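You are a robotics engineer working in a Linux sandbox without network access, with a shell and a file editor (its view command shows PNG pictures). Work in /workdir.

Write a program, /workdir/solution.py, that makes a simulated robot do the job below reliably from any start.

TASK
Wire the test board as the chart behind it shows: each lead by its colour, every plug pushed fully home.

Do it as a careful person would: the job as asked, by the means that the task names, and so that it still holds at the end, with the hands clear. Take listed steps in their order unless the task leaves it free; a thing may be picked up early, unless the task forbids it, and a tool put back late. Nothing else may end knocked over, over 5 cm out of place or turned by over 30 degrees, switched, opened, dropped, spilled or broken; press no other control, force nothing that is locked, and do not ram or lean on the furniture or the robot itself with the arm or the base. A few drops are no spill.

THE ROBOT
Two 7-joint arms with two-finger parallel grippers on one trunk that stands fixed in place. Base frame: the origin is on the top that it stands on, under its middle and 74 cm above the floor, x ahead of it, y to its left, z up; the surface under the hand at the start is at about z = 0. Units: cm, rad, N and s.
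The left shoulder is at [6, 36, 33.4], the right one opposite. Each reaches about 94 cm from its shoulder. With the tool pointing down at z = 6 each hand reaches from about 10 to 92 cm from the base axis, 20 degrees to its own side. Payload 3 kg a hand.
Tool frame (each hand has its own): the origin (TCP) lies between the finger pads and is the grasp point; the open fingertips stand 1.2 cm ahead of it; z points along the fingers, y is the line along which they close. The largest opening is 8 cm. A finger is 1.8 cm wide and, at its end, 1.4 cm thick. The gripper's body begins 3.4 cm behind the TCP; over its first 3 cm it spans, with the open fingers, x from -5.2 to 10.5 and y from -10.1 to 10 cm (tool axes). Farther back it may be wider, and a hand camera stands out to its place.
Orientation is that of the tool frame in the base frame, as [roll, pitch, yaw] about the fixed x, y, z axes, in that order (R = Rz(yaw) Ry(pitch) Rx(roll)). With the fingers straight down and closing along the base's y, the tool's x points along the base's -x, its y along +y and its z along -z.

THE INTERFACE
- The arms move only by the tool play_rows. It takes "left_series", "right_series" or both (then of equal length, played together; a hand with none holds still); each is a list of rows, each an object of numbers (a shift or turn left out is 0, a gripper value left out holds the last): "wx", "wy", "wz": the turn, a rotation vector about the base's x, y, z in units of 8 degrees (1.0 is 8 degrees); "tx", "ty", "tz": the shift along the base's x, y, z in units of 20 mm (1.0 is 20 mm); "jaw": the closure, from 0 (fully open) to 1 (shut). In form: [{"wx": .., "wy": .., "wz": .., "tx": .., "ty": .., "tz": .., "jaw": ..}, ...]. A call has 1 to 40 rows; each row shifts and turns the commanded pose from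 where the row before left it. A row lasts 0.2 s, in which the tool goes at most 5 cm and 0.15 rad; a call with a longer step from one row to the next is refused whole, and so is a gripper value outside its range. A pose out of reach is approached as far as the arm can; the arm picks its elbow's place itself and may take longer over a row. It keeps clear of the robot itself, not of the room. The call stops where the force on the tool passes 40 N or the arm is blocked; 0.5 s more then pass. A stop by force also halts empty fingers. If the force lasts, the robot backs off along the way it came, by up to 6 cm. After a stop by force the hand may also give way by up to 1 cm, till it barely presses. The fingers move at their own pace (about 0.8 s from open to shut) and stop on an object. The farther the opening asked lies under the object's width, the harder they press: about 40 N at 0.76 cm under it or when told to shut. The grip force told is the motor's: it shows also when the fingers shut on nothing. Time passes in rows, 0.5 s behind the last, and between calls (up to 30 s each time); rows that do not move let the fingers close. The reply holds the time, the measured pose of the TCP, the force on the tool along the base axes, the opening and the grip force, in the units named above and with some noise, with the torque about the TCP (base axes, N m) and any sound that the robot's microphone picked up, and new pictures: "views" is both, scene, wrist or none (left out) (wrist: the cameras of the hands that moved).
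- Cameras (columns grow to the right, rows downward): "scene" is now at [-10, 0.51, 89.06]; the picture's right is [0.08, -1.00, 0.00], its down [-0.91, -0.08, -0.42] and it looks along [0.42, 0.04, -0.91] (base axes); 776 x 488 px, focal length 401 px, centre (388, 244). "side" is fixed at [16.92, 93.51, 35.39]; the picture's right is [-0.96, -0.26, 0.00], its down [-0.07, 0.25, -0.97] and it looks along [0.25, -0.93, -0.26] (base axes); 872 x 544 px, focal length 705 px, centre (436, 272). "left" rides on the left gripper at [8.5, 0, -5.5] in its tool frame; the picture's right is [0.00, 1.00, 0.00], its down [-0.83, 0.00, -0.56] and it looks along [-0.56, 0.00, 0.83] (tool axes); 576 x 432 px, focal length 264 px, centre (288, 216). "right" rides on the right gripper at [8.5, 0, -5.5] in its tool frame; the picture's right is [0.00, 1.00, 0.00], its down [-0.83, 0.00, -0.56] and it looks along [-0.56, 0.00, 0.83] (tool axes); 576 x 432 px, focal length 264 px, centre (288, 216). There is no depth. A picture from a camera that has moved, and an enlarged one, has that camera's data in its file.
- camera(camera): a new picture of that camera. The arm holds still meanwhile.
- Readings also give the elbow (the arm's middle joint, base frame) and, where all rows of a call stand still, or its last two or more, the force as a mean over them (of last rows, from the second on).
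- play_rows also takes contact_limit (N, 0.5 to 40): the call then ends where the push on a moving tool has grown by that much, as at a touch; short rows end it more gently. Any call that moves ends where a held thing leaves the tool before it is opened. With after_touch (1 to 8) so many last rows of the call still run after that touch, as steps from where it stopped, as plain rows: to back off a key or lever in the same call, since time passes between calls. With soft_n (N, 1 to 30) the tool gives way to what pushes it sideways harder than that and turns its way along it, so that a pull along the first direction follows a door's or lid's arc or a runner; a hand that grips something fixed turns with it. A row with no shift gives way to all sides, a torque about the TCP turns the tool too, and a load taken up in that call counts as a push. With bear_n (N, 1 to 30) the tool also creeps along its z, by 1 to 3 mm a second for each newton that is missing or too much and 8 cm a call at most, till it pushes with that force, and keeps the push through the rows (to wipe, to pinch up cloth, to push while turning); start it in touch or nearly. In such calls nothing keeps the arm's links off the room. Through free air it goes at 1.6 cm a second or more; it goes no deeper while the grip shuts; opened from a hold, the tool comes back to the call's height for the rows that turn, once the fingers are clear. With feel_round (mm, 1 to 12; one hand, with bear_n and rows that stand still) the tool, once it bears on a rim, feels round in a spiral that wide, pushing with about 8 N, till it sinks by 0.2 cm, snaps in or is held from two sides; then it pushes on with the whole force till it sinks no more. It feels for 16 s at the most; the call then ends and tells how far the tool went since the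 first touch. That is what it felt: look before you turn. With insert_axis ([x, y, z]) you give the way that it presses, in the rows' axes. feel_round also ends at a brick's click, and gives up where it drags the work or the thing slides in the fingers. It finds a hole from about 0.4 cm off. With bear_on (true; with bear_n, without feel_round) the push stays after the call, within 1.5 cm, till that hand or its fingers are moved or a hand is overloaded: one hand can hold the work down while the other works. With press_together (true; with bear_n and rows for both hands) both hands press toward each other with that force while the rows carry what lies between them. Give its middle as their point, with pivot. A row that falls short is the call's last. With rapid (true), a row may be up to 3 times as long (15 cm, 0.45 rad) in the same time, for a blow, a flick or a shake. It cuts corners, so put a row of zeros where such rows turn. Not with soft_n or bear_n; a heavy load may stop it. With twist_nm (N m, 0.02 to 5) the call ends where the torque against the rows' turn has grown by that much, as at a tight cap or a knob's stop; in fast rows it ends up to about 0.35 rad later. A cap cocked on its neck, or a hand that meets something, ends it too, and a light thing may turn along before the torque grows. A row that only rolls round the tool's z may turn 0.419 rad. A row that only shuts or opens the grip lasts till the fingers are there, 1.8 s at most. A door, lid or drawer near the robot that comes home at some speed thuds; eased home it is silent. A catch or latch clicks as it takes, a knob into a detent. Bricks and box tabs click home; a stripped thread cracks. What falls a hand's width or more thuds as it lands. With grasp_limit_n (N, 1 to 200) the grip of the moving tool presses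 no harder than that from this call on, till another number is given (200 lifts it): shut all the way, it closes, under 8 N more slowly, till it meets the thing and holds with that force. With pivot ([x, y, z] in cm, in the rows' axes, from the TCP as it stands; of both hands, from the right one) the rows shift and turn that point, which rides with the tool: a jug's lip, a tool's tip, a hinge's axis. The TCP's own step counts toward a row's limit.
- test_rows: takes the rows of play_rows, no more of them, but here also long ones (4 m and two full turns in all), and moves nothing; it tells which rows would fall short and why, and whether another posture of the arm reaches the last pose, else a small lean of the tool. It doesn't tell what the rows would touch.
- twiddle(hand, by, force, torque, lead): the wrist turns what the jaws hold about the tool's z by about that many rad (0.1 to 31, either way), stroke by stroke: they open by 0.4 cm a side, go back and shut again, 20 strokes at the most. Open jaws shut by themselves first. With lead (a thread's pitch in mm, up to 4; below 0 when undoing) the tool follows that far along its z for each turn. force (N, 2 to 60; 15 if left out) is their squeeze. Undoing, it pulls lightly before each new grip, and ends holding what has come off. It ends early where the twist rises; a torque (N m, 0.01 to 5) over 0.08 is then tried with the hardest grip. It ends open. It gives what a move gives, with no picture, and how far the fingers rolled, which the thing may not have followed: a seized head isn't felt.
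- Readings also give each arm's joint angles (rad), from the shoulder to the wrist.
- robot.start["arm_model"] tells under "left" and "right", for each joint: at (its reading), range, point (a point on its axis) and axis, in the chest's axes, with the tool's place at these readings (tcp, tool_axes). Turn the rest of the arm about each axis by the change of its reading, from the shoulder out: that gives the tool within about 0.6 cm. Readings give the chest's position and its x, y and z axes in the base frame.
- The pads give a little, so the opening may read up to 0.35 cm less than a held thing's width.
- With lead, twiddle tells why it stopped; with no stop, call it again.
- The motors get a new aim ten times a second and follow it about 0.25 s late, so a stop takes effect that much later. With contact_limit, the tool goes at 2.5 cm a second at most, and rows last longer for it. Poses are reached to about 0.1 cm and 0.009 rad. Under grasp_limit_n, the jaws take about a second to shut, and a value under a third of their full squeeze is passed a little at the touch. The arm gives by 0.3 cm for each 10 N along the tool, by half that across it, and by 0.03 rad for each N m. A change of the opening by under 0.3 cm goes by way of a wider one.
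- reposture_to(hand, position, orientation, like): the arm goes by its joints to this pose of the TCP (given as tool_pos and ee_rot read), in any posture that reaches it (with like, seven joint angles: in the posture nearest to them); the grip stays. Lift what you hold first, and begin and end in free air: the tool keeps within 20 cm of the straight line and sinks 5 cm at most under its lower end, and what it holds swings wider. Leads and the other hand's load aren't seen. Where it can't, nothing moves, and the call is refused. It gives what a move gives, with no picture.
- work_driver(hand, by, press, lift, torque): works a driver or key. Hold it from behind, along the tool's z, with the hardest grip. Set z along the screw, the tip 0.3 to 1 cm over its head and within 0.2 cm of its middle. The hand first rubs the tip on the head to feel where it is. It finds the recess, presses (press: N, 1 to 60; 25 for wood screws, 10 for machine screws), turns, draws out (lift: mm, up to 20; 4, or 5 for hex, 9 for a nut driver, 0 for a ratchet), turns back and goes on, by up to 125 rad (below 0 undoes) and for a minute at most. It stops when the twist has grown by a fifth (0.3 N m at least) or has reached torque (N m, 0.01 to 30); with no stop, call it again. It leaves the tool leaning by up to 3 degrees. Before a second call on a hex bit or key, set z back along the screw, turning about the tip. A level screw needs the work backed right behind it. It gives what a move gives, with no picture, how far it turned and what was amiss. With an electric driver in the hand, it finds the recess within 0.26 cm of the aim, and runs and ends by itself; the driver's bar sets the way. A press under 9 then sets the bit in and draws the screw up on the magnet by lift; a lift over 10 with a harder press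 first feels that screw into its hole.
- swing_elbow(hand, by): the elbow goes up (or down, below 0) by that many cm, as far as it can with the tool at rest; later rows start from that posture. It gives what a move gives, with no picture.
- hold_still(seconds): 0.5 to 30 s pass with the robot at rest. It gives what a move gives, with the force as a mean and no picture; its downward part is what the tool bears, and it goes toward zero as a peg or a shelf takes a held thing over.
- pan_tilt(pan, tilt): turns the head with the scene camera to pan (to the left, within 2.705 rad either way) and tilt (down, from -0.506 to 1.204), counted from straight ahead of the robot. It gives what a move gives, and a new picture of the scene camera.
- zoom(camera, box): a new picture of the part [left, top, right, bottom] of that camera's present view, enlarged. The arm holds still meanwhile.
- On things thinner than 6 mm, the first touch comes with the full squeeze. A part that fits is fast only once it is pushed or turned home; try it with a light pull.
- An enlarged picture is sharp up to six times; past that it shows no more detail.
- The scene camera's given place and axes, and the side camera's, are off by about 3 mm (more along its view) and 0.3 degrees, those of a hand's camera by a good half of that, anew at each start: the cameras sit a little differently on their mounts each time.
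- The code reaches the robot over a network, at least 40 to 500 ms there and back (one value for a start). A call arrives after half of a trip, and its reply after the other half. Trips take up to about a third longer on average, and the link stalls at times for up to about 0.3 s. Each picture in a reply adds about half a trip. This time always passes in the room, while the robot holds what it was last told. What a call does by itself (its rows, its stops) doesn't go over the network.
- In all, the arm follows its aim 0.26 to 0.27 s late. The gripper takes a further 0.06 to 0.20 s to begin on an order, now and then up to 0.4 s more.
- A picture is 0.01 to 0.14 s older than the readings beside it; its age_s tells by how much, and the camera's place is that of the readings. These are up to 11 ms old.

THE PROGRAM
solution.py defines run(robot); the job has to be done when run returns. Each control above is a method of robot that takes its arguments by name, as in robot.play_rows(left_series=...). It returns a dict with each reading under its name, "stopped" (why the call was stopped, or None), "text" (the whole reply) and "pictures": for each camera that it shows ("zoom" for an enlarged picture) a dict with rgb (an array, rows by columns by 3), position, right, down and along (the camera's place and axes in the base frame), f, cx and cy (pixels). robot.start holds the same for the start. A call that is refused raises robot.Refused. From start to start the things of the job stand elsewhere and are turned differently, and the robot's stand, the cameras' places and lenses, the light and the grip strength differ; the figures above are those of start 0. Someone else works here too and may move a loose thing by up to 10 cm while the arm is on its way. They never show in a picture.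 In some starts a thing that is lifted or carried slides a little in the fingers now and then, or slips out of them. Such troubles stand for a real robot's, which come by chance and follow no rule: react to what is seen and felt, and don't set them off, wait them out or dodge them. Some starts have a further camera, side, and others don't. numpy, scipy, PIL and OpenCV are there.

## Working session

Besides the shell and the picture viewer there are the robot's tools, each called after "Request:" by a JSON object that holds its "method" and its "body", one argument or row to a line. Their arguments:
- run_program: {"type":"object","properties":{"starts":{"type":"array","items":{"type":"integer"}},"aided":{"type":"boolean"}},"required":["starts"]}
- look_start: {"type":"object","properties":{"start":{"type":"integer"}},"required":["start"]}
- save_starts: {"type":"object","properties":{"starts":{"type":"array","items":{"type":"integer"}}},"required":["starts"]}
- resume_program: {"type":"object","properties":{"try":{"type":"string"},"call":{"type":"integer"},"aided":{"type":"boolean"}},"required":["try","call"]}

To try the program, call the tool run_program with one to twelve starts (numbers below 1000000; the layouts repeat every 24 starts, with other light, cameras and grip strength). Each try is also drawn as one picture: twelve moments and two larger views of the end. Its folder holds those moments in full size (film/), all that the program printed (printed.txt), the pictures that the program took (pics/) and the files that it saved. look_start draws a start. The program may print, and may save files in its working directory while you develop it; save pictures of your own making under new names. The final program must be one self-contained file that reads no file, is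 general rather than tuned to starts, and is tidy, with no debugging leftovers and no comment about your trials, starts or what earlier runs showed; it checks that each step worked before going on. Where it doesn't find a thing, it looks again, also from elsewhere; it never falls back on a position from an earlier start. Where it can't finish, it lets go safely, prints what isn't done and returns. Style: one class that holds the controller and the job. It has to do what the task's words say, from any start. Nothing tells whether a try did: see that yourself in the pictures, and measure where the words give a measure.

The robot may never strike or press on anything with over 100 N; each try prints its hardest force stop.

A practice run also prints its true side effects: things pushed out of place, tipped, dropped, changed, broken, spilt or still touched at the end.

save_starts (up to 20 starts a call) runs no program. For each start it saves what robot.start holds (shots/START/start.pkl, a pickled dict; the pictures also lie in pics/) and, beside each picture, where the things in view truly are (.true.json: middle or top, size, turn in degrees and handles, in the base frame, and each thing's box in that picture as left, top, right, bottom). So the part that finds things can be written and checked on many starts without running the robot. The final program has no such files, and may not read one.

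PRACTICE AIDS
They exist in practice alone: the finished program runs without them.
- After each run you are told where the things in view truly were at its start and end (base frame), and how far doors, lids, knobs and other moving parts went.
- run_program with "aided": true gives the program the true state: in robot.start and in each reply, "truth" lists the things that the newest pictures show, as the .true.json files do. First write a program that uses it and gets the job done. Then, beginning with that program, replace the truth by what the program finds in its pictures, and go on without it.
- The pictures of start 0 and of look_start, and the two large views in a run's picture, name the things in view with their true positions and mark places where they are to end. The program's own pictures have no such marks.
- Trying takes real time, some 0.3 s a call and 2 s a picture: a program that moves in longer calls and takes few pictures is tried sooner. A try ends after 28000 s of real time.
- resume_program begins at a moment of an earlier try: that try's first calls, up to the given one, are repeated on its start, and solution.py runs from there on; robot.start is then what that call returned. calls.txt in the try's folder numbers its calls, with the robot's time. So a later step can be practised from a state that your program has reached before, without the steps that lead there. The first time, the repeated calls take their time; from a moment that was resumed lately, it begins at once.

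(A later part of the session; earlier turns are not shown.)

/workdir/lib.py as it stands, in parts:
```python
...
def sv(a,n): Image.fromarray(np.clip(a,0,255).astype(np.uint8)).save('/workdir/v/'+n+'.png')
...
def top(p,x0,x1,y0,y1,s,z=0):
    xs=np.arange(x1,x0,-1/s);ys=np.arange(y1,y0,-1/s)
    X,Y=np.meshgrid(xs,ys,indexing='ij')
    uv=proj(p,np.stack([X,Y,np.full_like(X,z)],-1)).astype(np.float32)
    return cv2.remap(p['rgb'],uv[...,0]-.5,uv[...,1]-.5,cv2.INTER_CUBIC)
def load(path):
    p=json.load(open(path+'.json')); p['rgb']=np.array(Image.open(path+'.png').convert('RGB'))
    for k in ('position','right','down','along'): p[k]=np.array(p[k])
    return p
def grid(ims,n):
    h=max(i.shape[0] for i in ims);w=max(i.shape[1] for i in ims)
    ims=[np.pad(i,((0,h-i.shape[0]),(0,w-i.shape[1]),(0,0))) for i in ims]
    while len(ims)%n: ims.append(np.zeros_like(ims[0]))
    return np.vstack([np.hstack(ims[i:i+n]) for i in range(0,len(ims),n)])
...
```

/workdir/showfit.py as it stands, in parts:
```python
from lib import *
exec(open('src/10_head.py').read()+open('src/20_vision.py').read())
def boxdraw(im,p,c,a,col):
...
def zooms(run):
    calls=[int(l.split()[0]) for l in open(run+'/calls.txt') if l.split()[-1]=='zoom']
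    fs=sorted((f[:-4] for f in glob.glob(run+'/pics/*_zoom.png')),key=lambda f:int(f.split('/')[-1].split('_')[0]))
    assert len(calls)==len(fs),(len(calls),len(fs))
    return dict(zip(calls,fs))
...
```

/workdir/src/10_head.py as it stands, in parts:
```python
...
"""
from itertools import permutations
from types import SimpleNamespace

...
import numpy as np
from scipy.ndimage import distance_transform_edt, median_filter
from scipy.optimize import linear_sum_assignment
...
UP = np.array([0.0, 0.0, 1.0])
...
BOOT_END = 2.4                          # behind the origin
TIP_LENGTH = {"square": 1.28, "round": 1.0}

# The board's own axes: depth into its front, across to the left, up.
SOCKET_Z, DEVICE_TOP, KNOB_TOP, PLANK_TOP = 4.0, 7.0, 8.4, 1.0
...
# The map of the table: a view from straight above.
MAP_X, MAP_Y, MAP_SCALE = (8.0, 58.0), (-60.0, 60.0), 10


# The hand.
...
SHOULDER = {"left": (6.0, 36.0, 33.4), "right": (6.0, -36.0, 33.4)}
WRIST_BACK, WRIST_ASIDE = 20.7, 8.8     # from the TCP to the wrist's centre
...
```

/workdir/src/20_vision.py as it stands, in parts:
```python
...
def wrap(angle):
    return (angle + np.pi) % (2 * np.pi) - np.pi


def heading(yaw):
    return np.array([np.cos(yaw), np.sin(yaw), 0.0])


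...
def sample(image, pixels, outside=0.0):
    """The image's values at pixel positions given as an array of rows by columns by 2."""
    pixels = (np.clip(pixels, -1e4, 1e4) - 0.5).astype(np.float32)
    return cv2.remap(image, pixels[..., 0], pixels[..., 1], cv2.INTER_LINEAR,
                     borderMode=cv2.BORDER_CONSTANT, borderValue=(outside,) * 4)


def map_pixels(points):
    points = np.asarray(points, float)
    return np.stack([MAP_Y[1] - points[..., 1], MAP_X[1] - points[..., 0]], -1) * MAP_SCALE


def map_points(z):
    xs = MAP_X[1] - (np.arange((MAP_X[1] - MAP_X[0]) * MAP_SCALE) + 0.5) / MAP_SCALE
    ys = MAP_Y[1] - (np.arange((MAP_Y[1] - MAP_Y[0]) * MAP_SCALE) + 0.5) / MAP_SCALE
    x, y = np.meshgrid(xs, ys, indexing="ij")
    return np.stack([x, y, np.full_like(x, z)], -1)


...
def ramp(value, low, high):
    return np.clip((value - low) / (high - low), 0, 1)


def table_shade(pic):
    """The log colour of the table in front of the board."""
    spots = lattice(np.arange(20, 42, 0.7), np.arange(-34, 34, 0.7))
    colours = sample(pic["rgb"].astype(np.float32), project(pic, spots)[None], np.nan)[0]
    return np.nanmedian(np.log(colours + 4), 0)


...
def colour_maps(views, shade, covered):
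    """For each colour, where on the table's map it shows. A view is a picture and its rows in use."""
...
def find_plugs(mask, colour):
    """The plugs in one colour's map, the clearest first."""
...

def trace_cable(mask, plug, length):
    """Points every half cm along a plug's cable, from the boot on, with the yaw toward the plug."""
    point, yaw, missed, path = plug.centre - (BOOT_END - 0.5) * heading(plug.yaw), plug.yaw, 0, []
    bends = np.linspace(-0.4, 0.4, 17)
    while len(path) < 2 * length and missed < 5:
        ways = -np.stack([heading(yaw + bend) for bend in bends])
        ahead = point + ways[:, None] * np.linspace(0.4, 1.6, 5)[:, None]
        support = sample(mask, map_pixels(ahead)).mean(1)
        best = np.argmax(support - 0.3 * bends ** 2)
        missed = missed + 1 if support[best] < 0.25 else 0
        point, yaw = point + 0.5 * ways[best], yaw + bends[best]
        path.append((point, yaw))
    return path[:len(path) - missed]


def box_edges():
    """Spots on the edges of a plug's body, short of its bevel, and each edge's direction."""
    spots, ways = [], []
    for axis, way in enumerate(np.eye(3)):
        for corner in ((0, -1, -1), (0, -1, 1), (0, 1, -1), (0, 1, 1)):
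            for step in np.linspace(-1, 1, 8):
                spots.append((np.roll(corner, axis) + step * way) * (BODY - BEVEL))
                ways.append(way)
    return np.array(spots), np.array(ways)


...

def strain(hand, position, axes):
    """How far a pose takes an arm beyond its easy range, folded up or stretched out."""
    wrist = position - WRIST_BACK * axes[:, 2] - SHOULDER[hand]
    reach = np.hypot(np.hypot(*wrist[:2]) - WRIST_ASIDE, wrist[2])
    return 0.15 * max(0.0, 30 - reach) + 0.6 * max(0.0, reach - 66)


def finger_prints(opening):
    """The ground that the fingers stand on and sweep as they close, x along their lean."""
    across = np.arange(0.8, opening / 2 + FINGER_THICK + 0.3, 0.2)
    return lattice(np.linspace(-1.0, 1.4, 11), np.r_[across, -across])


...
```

```bash
cd /workdir && cp -r src src_v1 && python - <<'E'
import re
h=open('src/10_head.py').read()
h=h.replace('from itertools import permutations\n','')
h=h.replace('MAP_X, MAP_Y, MAP_SCALE = (8.0, 58.0), (-60.0, 60.0), 10\n\n','MAP_X, MAP_Y, MAP_SCALE = (4.0, 58.0), (-60.0, 60.0), 10\n')
h=h.replace('''TIP_LENGTH = {"square": 1.28, "round": 1.0}
''','''TIP_LENGTH = {"square": 1.28, "round": 1.0}
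CABLE = 33.0                            # from boot to boot
''')
open('src/10_head.py','w').write(h)
v=open('src/20_vision.py').read()
a=v.index('def trace_cable'); b=v.index('def box_edges')
v=v[:a]+'''def trace_cable(maps, plug, length):
    """Follows a plug's cable from the boot on, also under other leads.

    Gives a point every half cm, the yaw toward the plug there, and the colours that lie on the cable.
    """
    support = np.maximum(maps[plug.colour], 0.4 * np.max(list(maps.values()), 0))
    points, yaws = (plug.centre - 1.5 * heading(plug.yaw))[None, None], np.array([[plug.yaw]])
    scores, bends = np.zeros(1), np.linspace(-0.3, 0.3, 9)
    for _ in range(int(2 * length)):
        turns = yaws[:, -1:] + bends
        ahead = points[:, -1:] - 0.5 * heading(turns)
        totals = (scores[:, None] + sample(support, map_pixels(ahead)) - 2 * bends ** 2).ravel()
        ranked = np.argsort(-totals)
        states = np.round(np.dstack([ahead[..., :2], turns]).reshape(-1, 3)[ranked] / 0.15)
        best = ranked[np.sort(np.unique(states, axis=0, return_index=True)[1])[:120]]
        points = np.concatenate([points[best // len(bends)], ahead.reshape(-1, 1, 3)[best]], 1)
        yaws, scores = np.c_[yaws[best // len(bends)], turns.ravel()[best]], totals[best]
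    count = 2 + np.argmax(np.cumsum(sample(maps[plug.colour], map_pixels(points[:1, 1:]))[0] - 0.2))
    fine = map_pixels(np.linspace(points[0, :count - 1], points[0, 1:count], 4))
    hidden = sample(maps[plug.colour], fine) < 0.3
    covers = {colour for colour, mask in maps.items() if (hidden & (sample(mask, fine) > 0.6)).any()}
    return points[0, :count], yaws[0, :count], covers


def cable_shapes(centres, yaw, other):
    """How a cable would lie from a plug at each of these centres to the plug at its other end."""
    share = np.linspace(0, 1, 35)[:, None]
    ways = heading(yaw), heading(other.yaw)
    starts, end = centres[:, None] - BOOT_END * ways[0], other.centre - BOOT_END * ways[1]
    chord = starts + (end - starts) * (3 - 2 * share) * share ** 2
    bulge = -3 * share * (1 - share) * ((1 - share) * ways[0] + share * ways[1])
    handles = np.full((len(centres), 1, 1), 15.0)
    for _ in range(8):
        lengths = np.linalg.norm(np.diff(chord + handles * bulge, axis=1), axis=2).sum(1)
        handles = np.maximum(handles + 0.7 * (CABLE - lengths)[:, None, None], 0)
    return chord + handles * bulge


def distance_map(points, filled=False):
    """For each place on the map, how far it is from this line; below zero inside a filled one."""
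    drawn = np.zeros(map_points(0.0).shape[:2], np.uint8)
    line = [np.round(map_pixels(points)).astype(np.int32)]
    cv2.fillPoly(drawn, line, 1) if filled else cv2.polylines(drawn, line, False, 1)
    return (cv2.distanceTransform(1 - drawn, cv2.DIST_L2, 5) - cv2.distanceTransform(drawn, cv2.DIST_L2, 5)) / MAP_SCALE


def nearest(distances, lines):
    """The least value of a distance map along each of these lines."""
    return sample(distances, map_pixels(lines), 50.0).min(1)


'''+v[b:]
v=v.replace('''    return np.array([np.cos(yaw), np.sin(yaw), 0.0])''','''    return np.stack([np.cos(yaw), np.sin(yaw), np.zeros_like(yaw)], -1)''')
a=v.index('def strain'); b=v.index('def finger_prints')
v=v[:a]+'''def strain(hand, position, axes):
    """How far a pose takes an arm beyond its easy range: folded up, stretched out or at the other arm."""
    wrist = position - WRIST_BACK * axes[:, 2]
    own, other = (wrist - SHOULDER[side] for side in (hand, OTHER[hand]))
    reach = np.hypot(np.linalg.norm(own[..., :2], axis=-1) - WRIST_ASIDE, own[..., 2])
    return (1.2 * ramp(reach, 30.0, 22.0) + 8 * ramp(reach, 23.0, 19.0) + 1.2 * ramp(reach, 66.0, 71.0)
            + 8 * ramp(reach, 71.0, 75.0) + 8 * ramp(np.linalg.norm(other[..., :2], axis=-1), 20.0, 16.0))


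'''+v[b:]
open('src/20_vision.py','w').write(v)
h=open('src/10_head.py').read()
h=h.replace('UP = np','OTHER = {"left": "right", "right": "left"}\nUP = np')
open('src/10_head.py','w').write(h)
E
cat > t3.py <<'E'
from showfit import *
exec(open('src/10_head.py').read()+open('src/20_vision.py').read())
import time
COL=dict(red=(255,0,0),yellow=(255,200,0),green=(0,200,0),blue=(0,80,255),white=(255,255,255))
ims=[]
for spec in sys.argv[1:]:
    run,c=spec.split(':'); run='runs/'+run; c=int(c)
    Z=zooms(run); ks=[k for k in Z if k<=c][-2:]; P=[load(Z[k]) for k in ks]
    shade=table_shade(load(sorted(glob.glob(run+'/pics/*_scene.png'))[1][:-4]))
    pts=map_points(0.0); covered=(pts[...,0]>44.5)&(np.abs(pts[...,1])<32)
    maps=colour_maps([(p,p['rgb'].shape[0]) for p in P],shade,covered)
    s=10; im=np.hstack([top(P[0],4,50,0,45,s,.7),top(P[1],4,50,-45,0,s,.7)])
    px=lambda q:np.stack([(45-q[...,1])*s,(50-q[...,0])*s],-1).astype(np.int32)
    t=time.time()
    for col,m in maps.items():
        pl=find_plugs(m,col)[:2]
        for p in pl:
            pts_,yaws,cov=trace_cable(maps,p,17.5)
            for q in px(pts_)[::2]: cv2.circle(im,tuple(q),1,(255,0,255),-1)
            cv2.putText(im,''.join(c[0] for c in cov).upper(),tuple(px(p.centre)+(10,0)),0,.7,(0,0,0),2)
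        if len(pl)==2:
            cv2.polylines(im,[px(cable_shapes(pl[0].centre[None],pl[0].yaw,pl[1])[0])],False,(0,255,255),1)
    print(spec,round(time.time()-t,2))
    ims.append(im[60:,40:-40])
sv(grid(ims,2),'a')
E
python t3.py 012_start0:15 012_start1:15 012_start6:15 013_start3:15 013_start22:15 013_start13:15 013_start4:60 013_start13:32
```

```text
012_start0:15 0.91
012_start1:15 0.82
012_start6:15 0.92
013_start3:15 0.81
013_start22:15 0.88
013_start13:15 0.83
013_start4:60 0.84
013_start13:32 1.02
```

View /workdir/v/a.png

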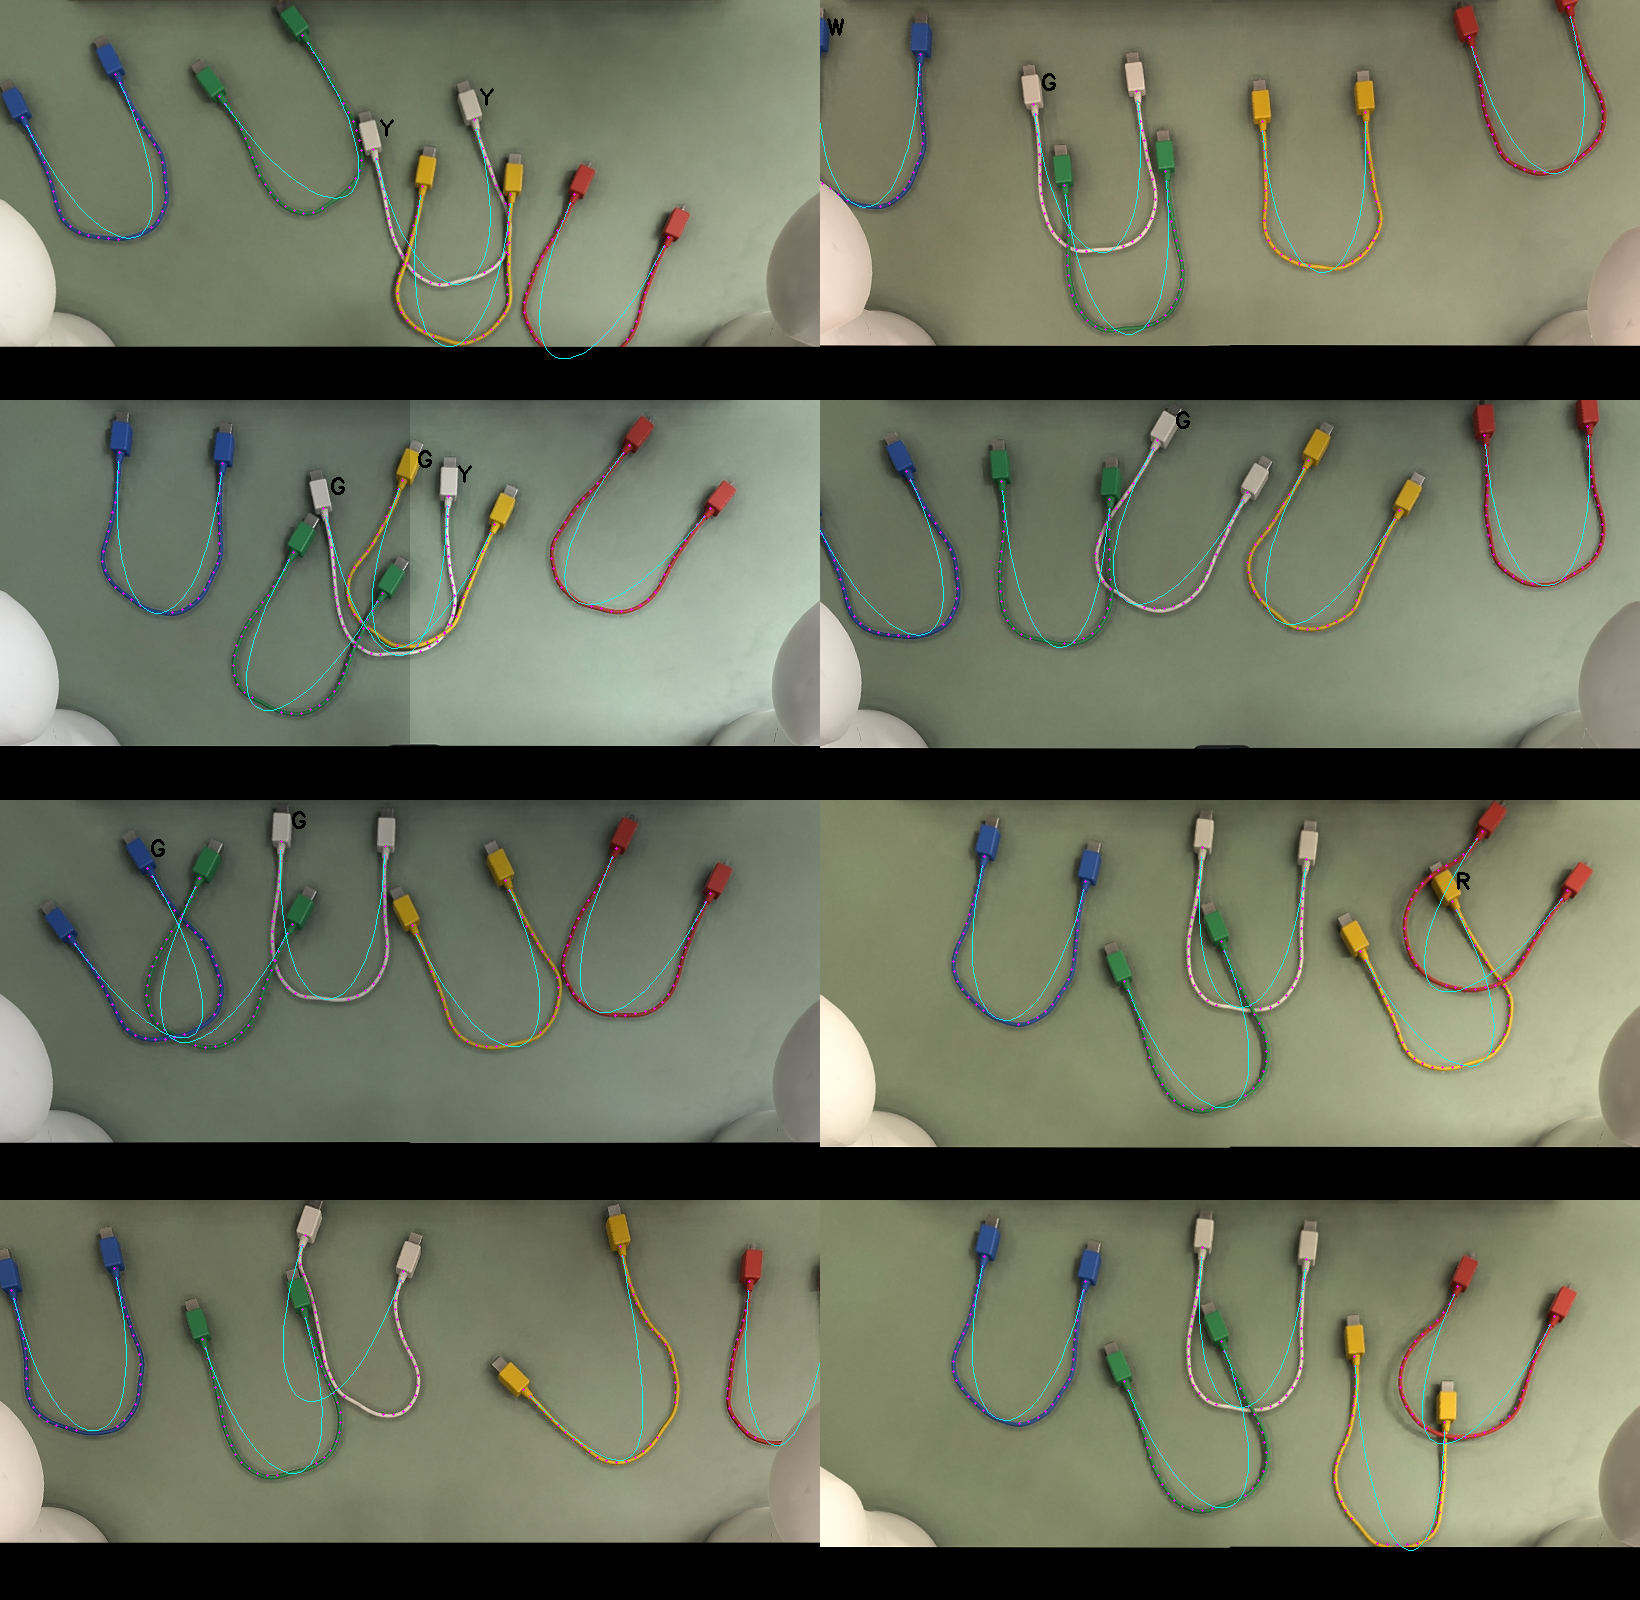

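```bash
cd /workdir && python - <<'E'
v=open('src/20_vision.py').read()
a=v.index('def trace_cable'); b=v.index('def distance_map')
v=v[:a]+'''def trace_cable(maps, plug, length):
    """Points every half cm along a plug's cable, also under other leads, and the yaw toward the plug."""
    support = cv2.GaussianBlur(np.maximum(maps[plug.colour], 0.5 * np.max(list(maps.values()), 0)), (0, 0), 1.2)
    points, yaws = (plug.centre - 1.5 * heading(plug.yaw))[None, None], np.array([[plug.yaw]])
    scores, bends = np.zeros(1), np.linspace(-0.32, 0.32, 9)
    for _ in range(int(2 * length)):
        turns = yaws[:, -1:] + bends
        ahead = points[:, -1:] - 0.5 * heading(turns)
        totals = (scores[:, None] + sample(support, map_pixels(ahead)) - 3 * bends ** 2).ravel()
        ranked = np.argsort(-totals)
        states = np.round(np.dstack([ahead[..., :2], turns]).reshape(-1, 3)[ranked] / 0.1)
        best = ranked[np.sort(np.unique(states, axis=0, return_index=True)[1])[:200]]
        points = np.concatenate([points[best // len(bends)], ahead.reshape(-1, 1, 3)[best]], 1)
        yaws, scores = np.c_[yaws[best // len(bends)], turns.ravel()[best]], totals[best]
    count = 2 + np.argmax(np.cumsum(sample(maps[plug.colour], map_pixels(points[:1, 1:]))[0] - 0.15))
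    return points[0, :count], yaws[0, :count]


def lies_on(maps, upper, lower):
    """Whether one plug's cable crosses over another's: its colour is the one that shows there."""
    fine = [np.linspace(plug.cable[:-1], plug.cable[1:], 5, endpoint=False, axis=1).reshape(-1, 3) for plug in (upper, lower)]
    shown = [sample(maps[plug.colour], map_pixels(points)[None])[0] for plug, points in zip((upper, lower), fine)]
    close = np.linalg.norm(fine[0][:, None] - fine[1], axis=-1) < 0.15
    crossings, count = label(close)
    for index in range(1, count + 1):
        over, under = (values[where].min() / (np.median(values) + 0.1)
                       for values, where in zip(shown, np.nonzero(crossings == index)))
        if DEBUG: print(upper.colour, lower.colour, fine[0][np.nonzero(crossings == index)[0][0]].round(), round(over, 2), round(under, 2), (crossings == index).sum())
        if over > under:
            return True
    return False


def cable_shapes(centres, yaw, other, side):
    """How a springy cable lies from a plug at each of these centres to its other end.

    side is 1 if that plug is the lead's left one, else -1.
    """
    share = (np.arange(34) + 0.5) / 34
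    bows = np.stack([np.sin(np.pi * share), np.sin(2 * np.pi * share)])
    starts, end = centres - BOOT_END * heading(yaw), other.centre - BOOT_END * heading(other.yaw)
    plain = yaw + np.pi + (wrap(other.yaw - yaw) + side * np.pi) * share
    amounts = np.zeros((len(centres), 2))
    for _ in range(12):
        steps = CABLE / len(share) * heading(plain + amounts @ bows)
        slopes = (bows @ np.cross(UP, steps))[..., :2]
        miss = (end - starts - steps.sum(1))[:, :2, None]
        change = np.linalg.solve(slopes @ slopes.transpose(0, 2, 1) + 5 * np.eye(2), slopes @ miss)[..., 0]
        amounts += np.clip(change, -0.4, 0.4)
    return starts[:, None] + np.cumsum(steps, 1) - steps / 2


'''+v[b:]
open('src/20_vision.py','w').write(v)
h=open('src/10_head.py').read()
h=h.replace('distance_transform_edt, median','distance_transform_edt, label, median')
open('src/10_head.py','w').write(h)
t=open('t3.py').read()
a=t.index("    for col,m in maps"); b=t.index("    print(spec")
t=t[:a]+'''    ALL=[]
    for col,m in maps.items():
        pl=sorted(find_plugs(m,col)[:2],key=lambda p:-p.centre[1])
        for p in pl:
            p.cable,p.yaws=trace_cable(maps,p,17.5); ALL.append(p)
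            for q in px(p.cable)[::2]: cv2.circle(im,tuple(q),1,(255,0,255),-1)
        if len(pl)==2:
            cv2.polylines(im,[px(cable_shapes(pl[0].centre[None],pl[0].yaw,pl[1],1)[0])],False,(0,255,255),1)
    for p in ALL:
        cov={q.colour for q in ALL if q.colour!=p.colour and lies_on(maps,q,p)}
        cv2.putText(im,''.join(c[0] for c in cov).upper(),tuple(px(p.centre)+(10,0)),0,.7,(0,0,0),2)
'''+t[b:]
t=t.replace("import time","import time\nDEBUG=1")
open('t3.py','w').write(t)
E
python t3.py 012_start0:15 012_start1:15 012_start6:15 013_start3:15 013_start22:15 013_start13:15 013_start4:60 013_start13:32 | awk '$1<$2 || NF<4'
```

```text
white yellow [18.  1.  1.] 0.0 0.91 7
white yellow [ 24. -10.   1.] 0.0 0.91 1
white yellow [ 24. -10.   1.] 0.0 0.91 134
012_start0:15 1.51
green white [20. 16.  1.] 0.91 0.0 9
012_start1:15 1.32
green yellow [22.  4.  1.] 0.89 0.0 8
white yellow [21. -4.  1.] 0.0 0.89 17
green white [20.  5.  1.] 0.91 0.0 7
012_start6:15 1.51
green white [32. 12.  1.] 0.91 0.0 16
013_start3:15 1.84
blue green [32. 23.  1.] 0.0 0.91 8
green white [28. 13.  1.] 0.89 0.0 11
013_start22:15 1.6
red yellow [ 26. -27.   1.] 0.64 0.0 7
013_start13:15 1.38
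013_start4:60 1.41
013_start13:32 1.24
```

View /workdir/v/a.png

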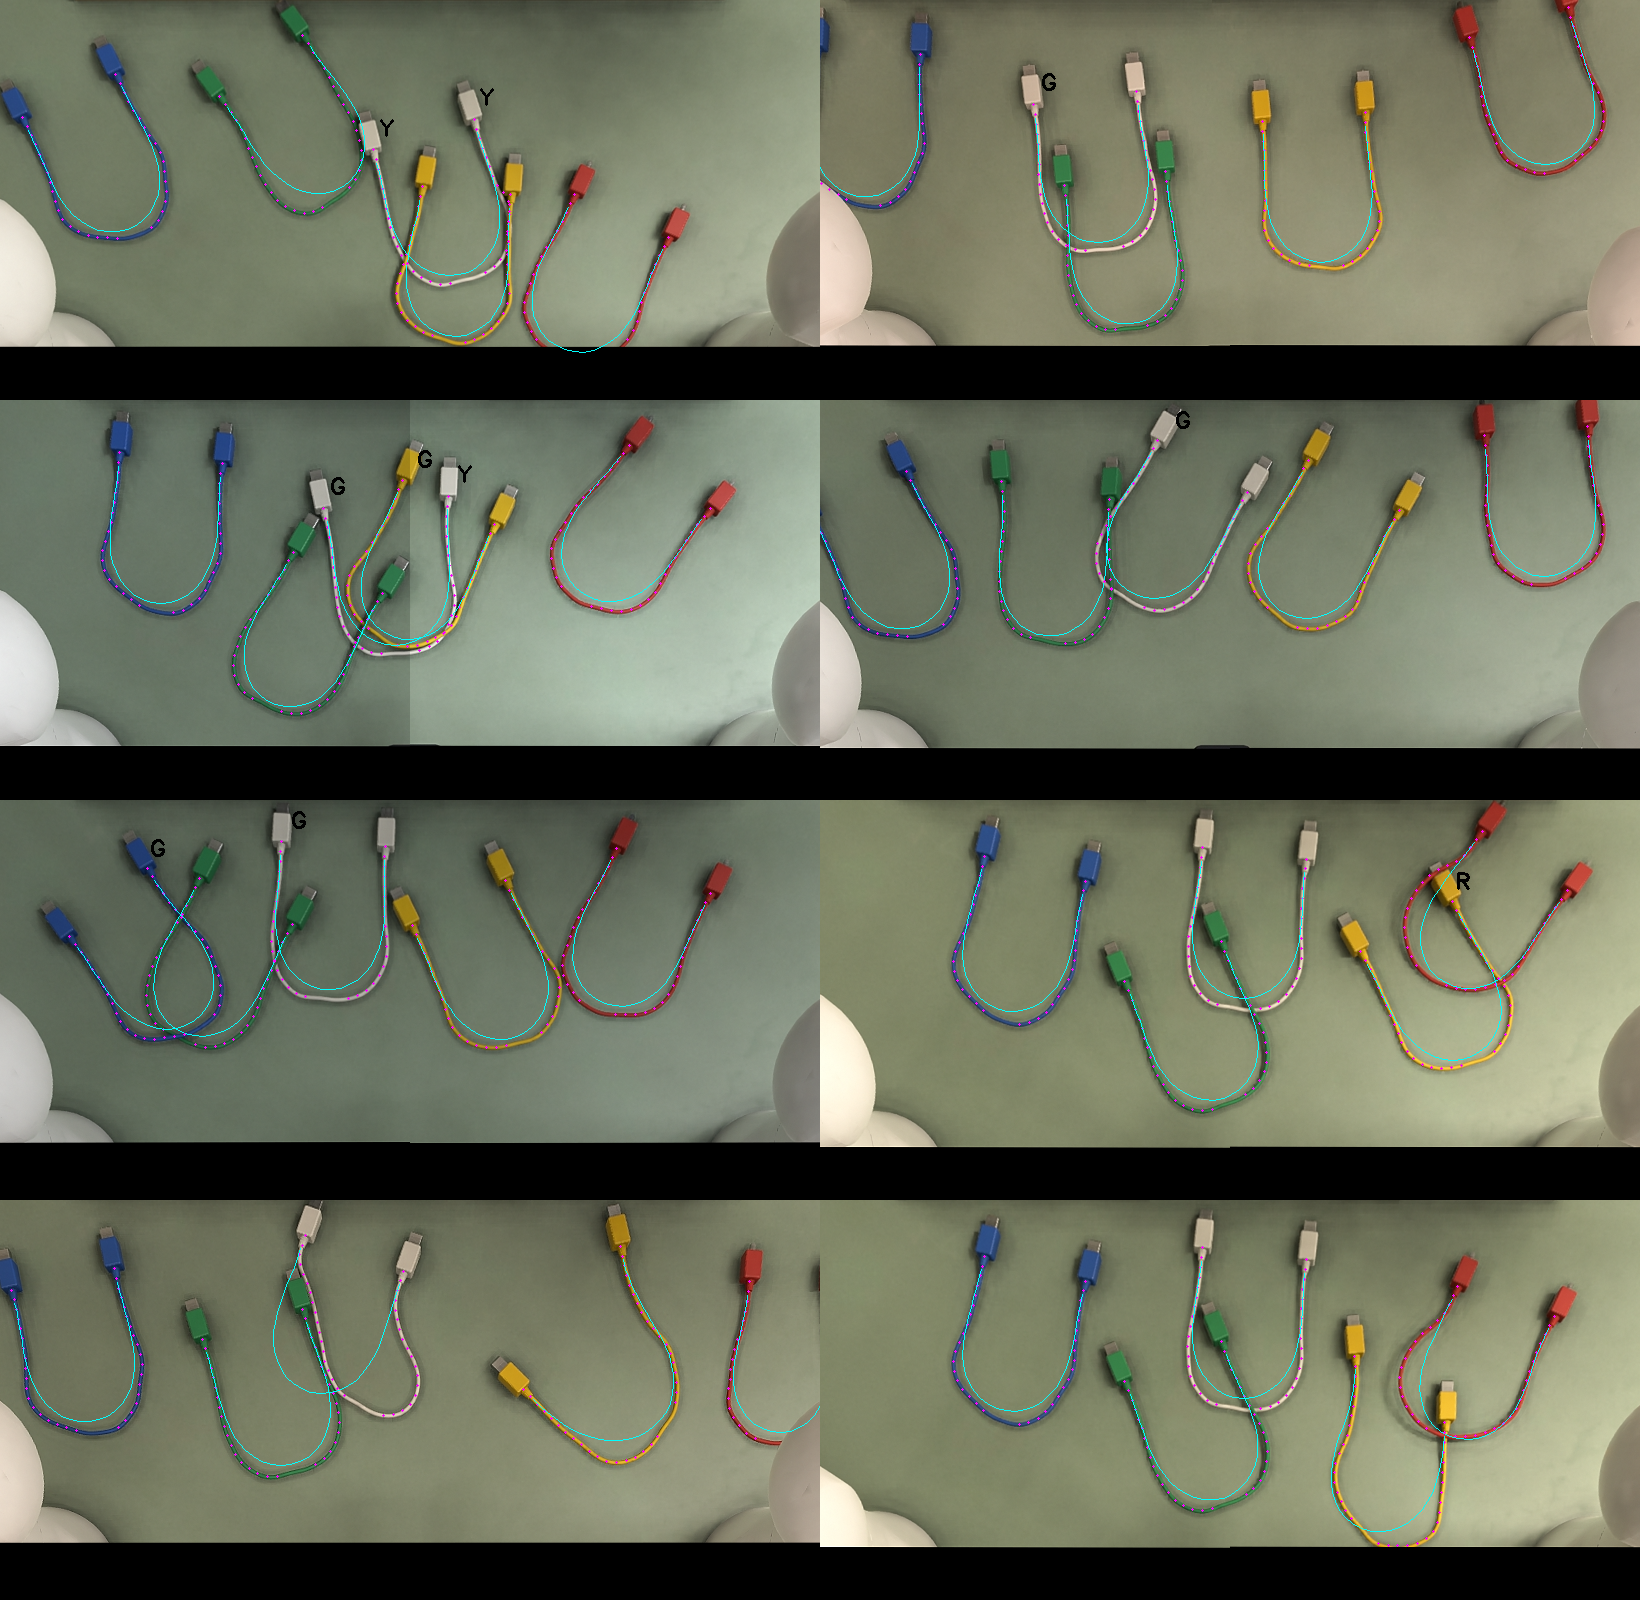

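```bash
cd /workdir && sed -i 's/^CABLE = 33.0 /CABLE = 34.6 /' src/10_head.py && sed -i 's/trace_cable(maps,p,17.5)/trace_cable(maps,p,21)/' t3.py && python t3.py 012_start0:15 012_start1:15 012_start6:15 013_start3:15 013_start22:15 013_start13:15 013_start13:32 013_start12:15 012_start7:15 012_start2:15 | awk '$1<$2 || NF<4' | uniq; cat t2.py | head -40
```

```text
white yellow [18.  1.  1.] 0.0 0.91 7
white yellow [ 24. -10.   1.] 0.0 0.91 1
white yellow [ 24. -10.   1.] 0.0 0.91 134
012_start0:15 1.6
green white [20. 16.  1.] 0.91 0.0 9
012_start1:15 1.69
green yellow [22.  4.  1.] 0.89 0.0 8
white yellow [21. -4.  1.] 0.0 0.89 17
green white [20.  5.  1.] 0.91 0.0 7
012_start6:15 1.61
green white [32. 12.  1.] 0.91 0.0 16
013_start3:15 1.68
blue green [20. 24.  1.] 0.91 0.0 12
blue green [32. 23.  1.] 0.0 0.91 8
blue green [20. 24.  1.] 0.91 0.0 11
green white [28. 13.  1.] 0.89 0.0 11
013_start22:15 2.32
red yellow [ 26. -27.   1.] 0.64 0.0 7
green white [23. -2.  1.] 0.91 0.0 8
013_start13:15 2.0
red yellow [ 21. -21.   1.] 0.57 0.0 6
red yellow [ 20. -22.   1.] 0.82 0.0 8
green white [23. -2.  1.] 0.9 0.0 9
green white [23. -2.  1.] 0.91 0.0 8
013_start13:32 1.88
white yellow [ 20. -10.   1.] 0.0 0.9 8
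013_start12:15 1.88
white yellow [ 25. -23.   1.] 0.91 0.0 8
012_start7:15 1.82
green white [27. -1.  1.] 0.0 0.91 7
012_start2:15 1.74
from lib import *
exec(open('src/10_head.py').read()+open('src/20_vision.py').read())
import time
np.set_printoptions(precision=2,suppress=True,linewidth=200)
errs=[]
for s in range(1,13):
    f=pics('runs/008_start%d'%s);P=[load(g) for g in f]
    T=json.load(open(f'shots/{s}/pics/000_scene.true.json'))['things']
    sh=table_shade(P[0])
    rows=read_chart(P[1])
    labs=[]
    for p,dy in ((P[2],18),(P[3],-18)):
        for l in read_labels(p,np.array([46.5,dy,0])):
            if all(np.linalg.norm(l.place-o.place)>1.5 for o in labs): labs.append(l)
    labs.sort(key=lambda l:-l.place[1])
    M=np.array([[same_word(w,l.word) for l in labs] for r in rows for w in r.words])
    i,j=linear_sum_assignment(-M)
    M2=M.copy();M2[i,j]=-1
    L=np.array([l.place for l in labs])
    print(s,''.join(r.colour[0] for r in rows),len(labs),j,M[i,j].min().round(2),(M[i,j]-M2.max(1)[i]).min().round(2),L[:,0].mean().round(2))
    t0=time.time()
    pts=map_points(0);maps=colour_maps([(P[4],488),(P[5],488)],sh,((pts[...,0]>L[:,0].mean()-1.5)&(pts[...,1]<L[0,1]+6.5)&(pts[...,1]>L[-1,1]-5.5)))
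    for c in maps:
        m=maps[c]
        got=find_plugs(m,c)
        for g in got:
            t=min([t for t in T if t['name']==c+' plug'],key=lambda t:np.linalg.norm(g.centre-t['centre']))
            e=np.r_[(g.centre-t['centre'])[:2],np.degrees(wrap(g.yaw-np.radians(t['yaw']+90))),g.score]
            errs.append(e)
            if abs(e[2])>8 or np.hypot(*e[:2])>1.2: print('   ',c,len(got),g.centre,e)
        if len(got)<2: print('   missing',c)
    if s==6: sv(np.stack([maps['red']+maps['yellow']+maps['white'],maps['green']+maps['yellow']+maps['white'],maps['blue']+maps['white']],-1)*255,'a')
print(time.time()-t0,np.percentile(errs,[2,50,98],axis=0))
```

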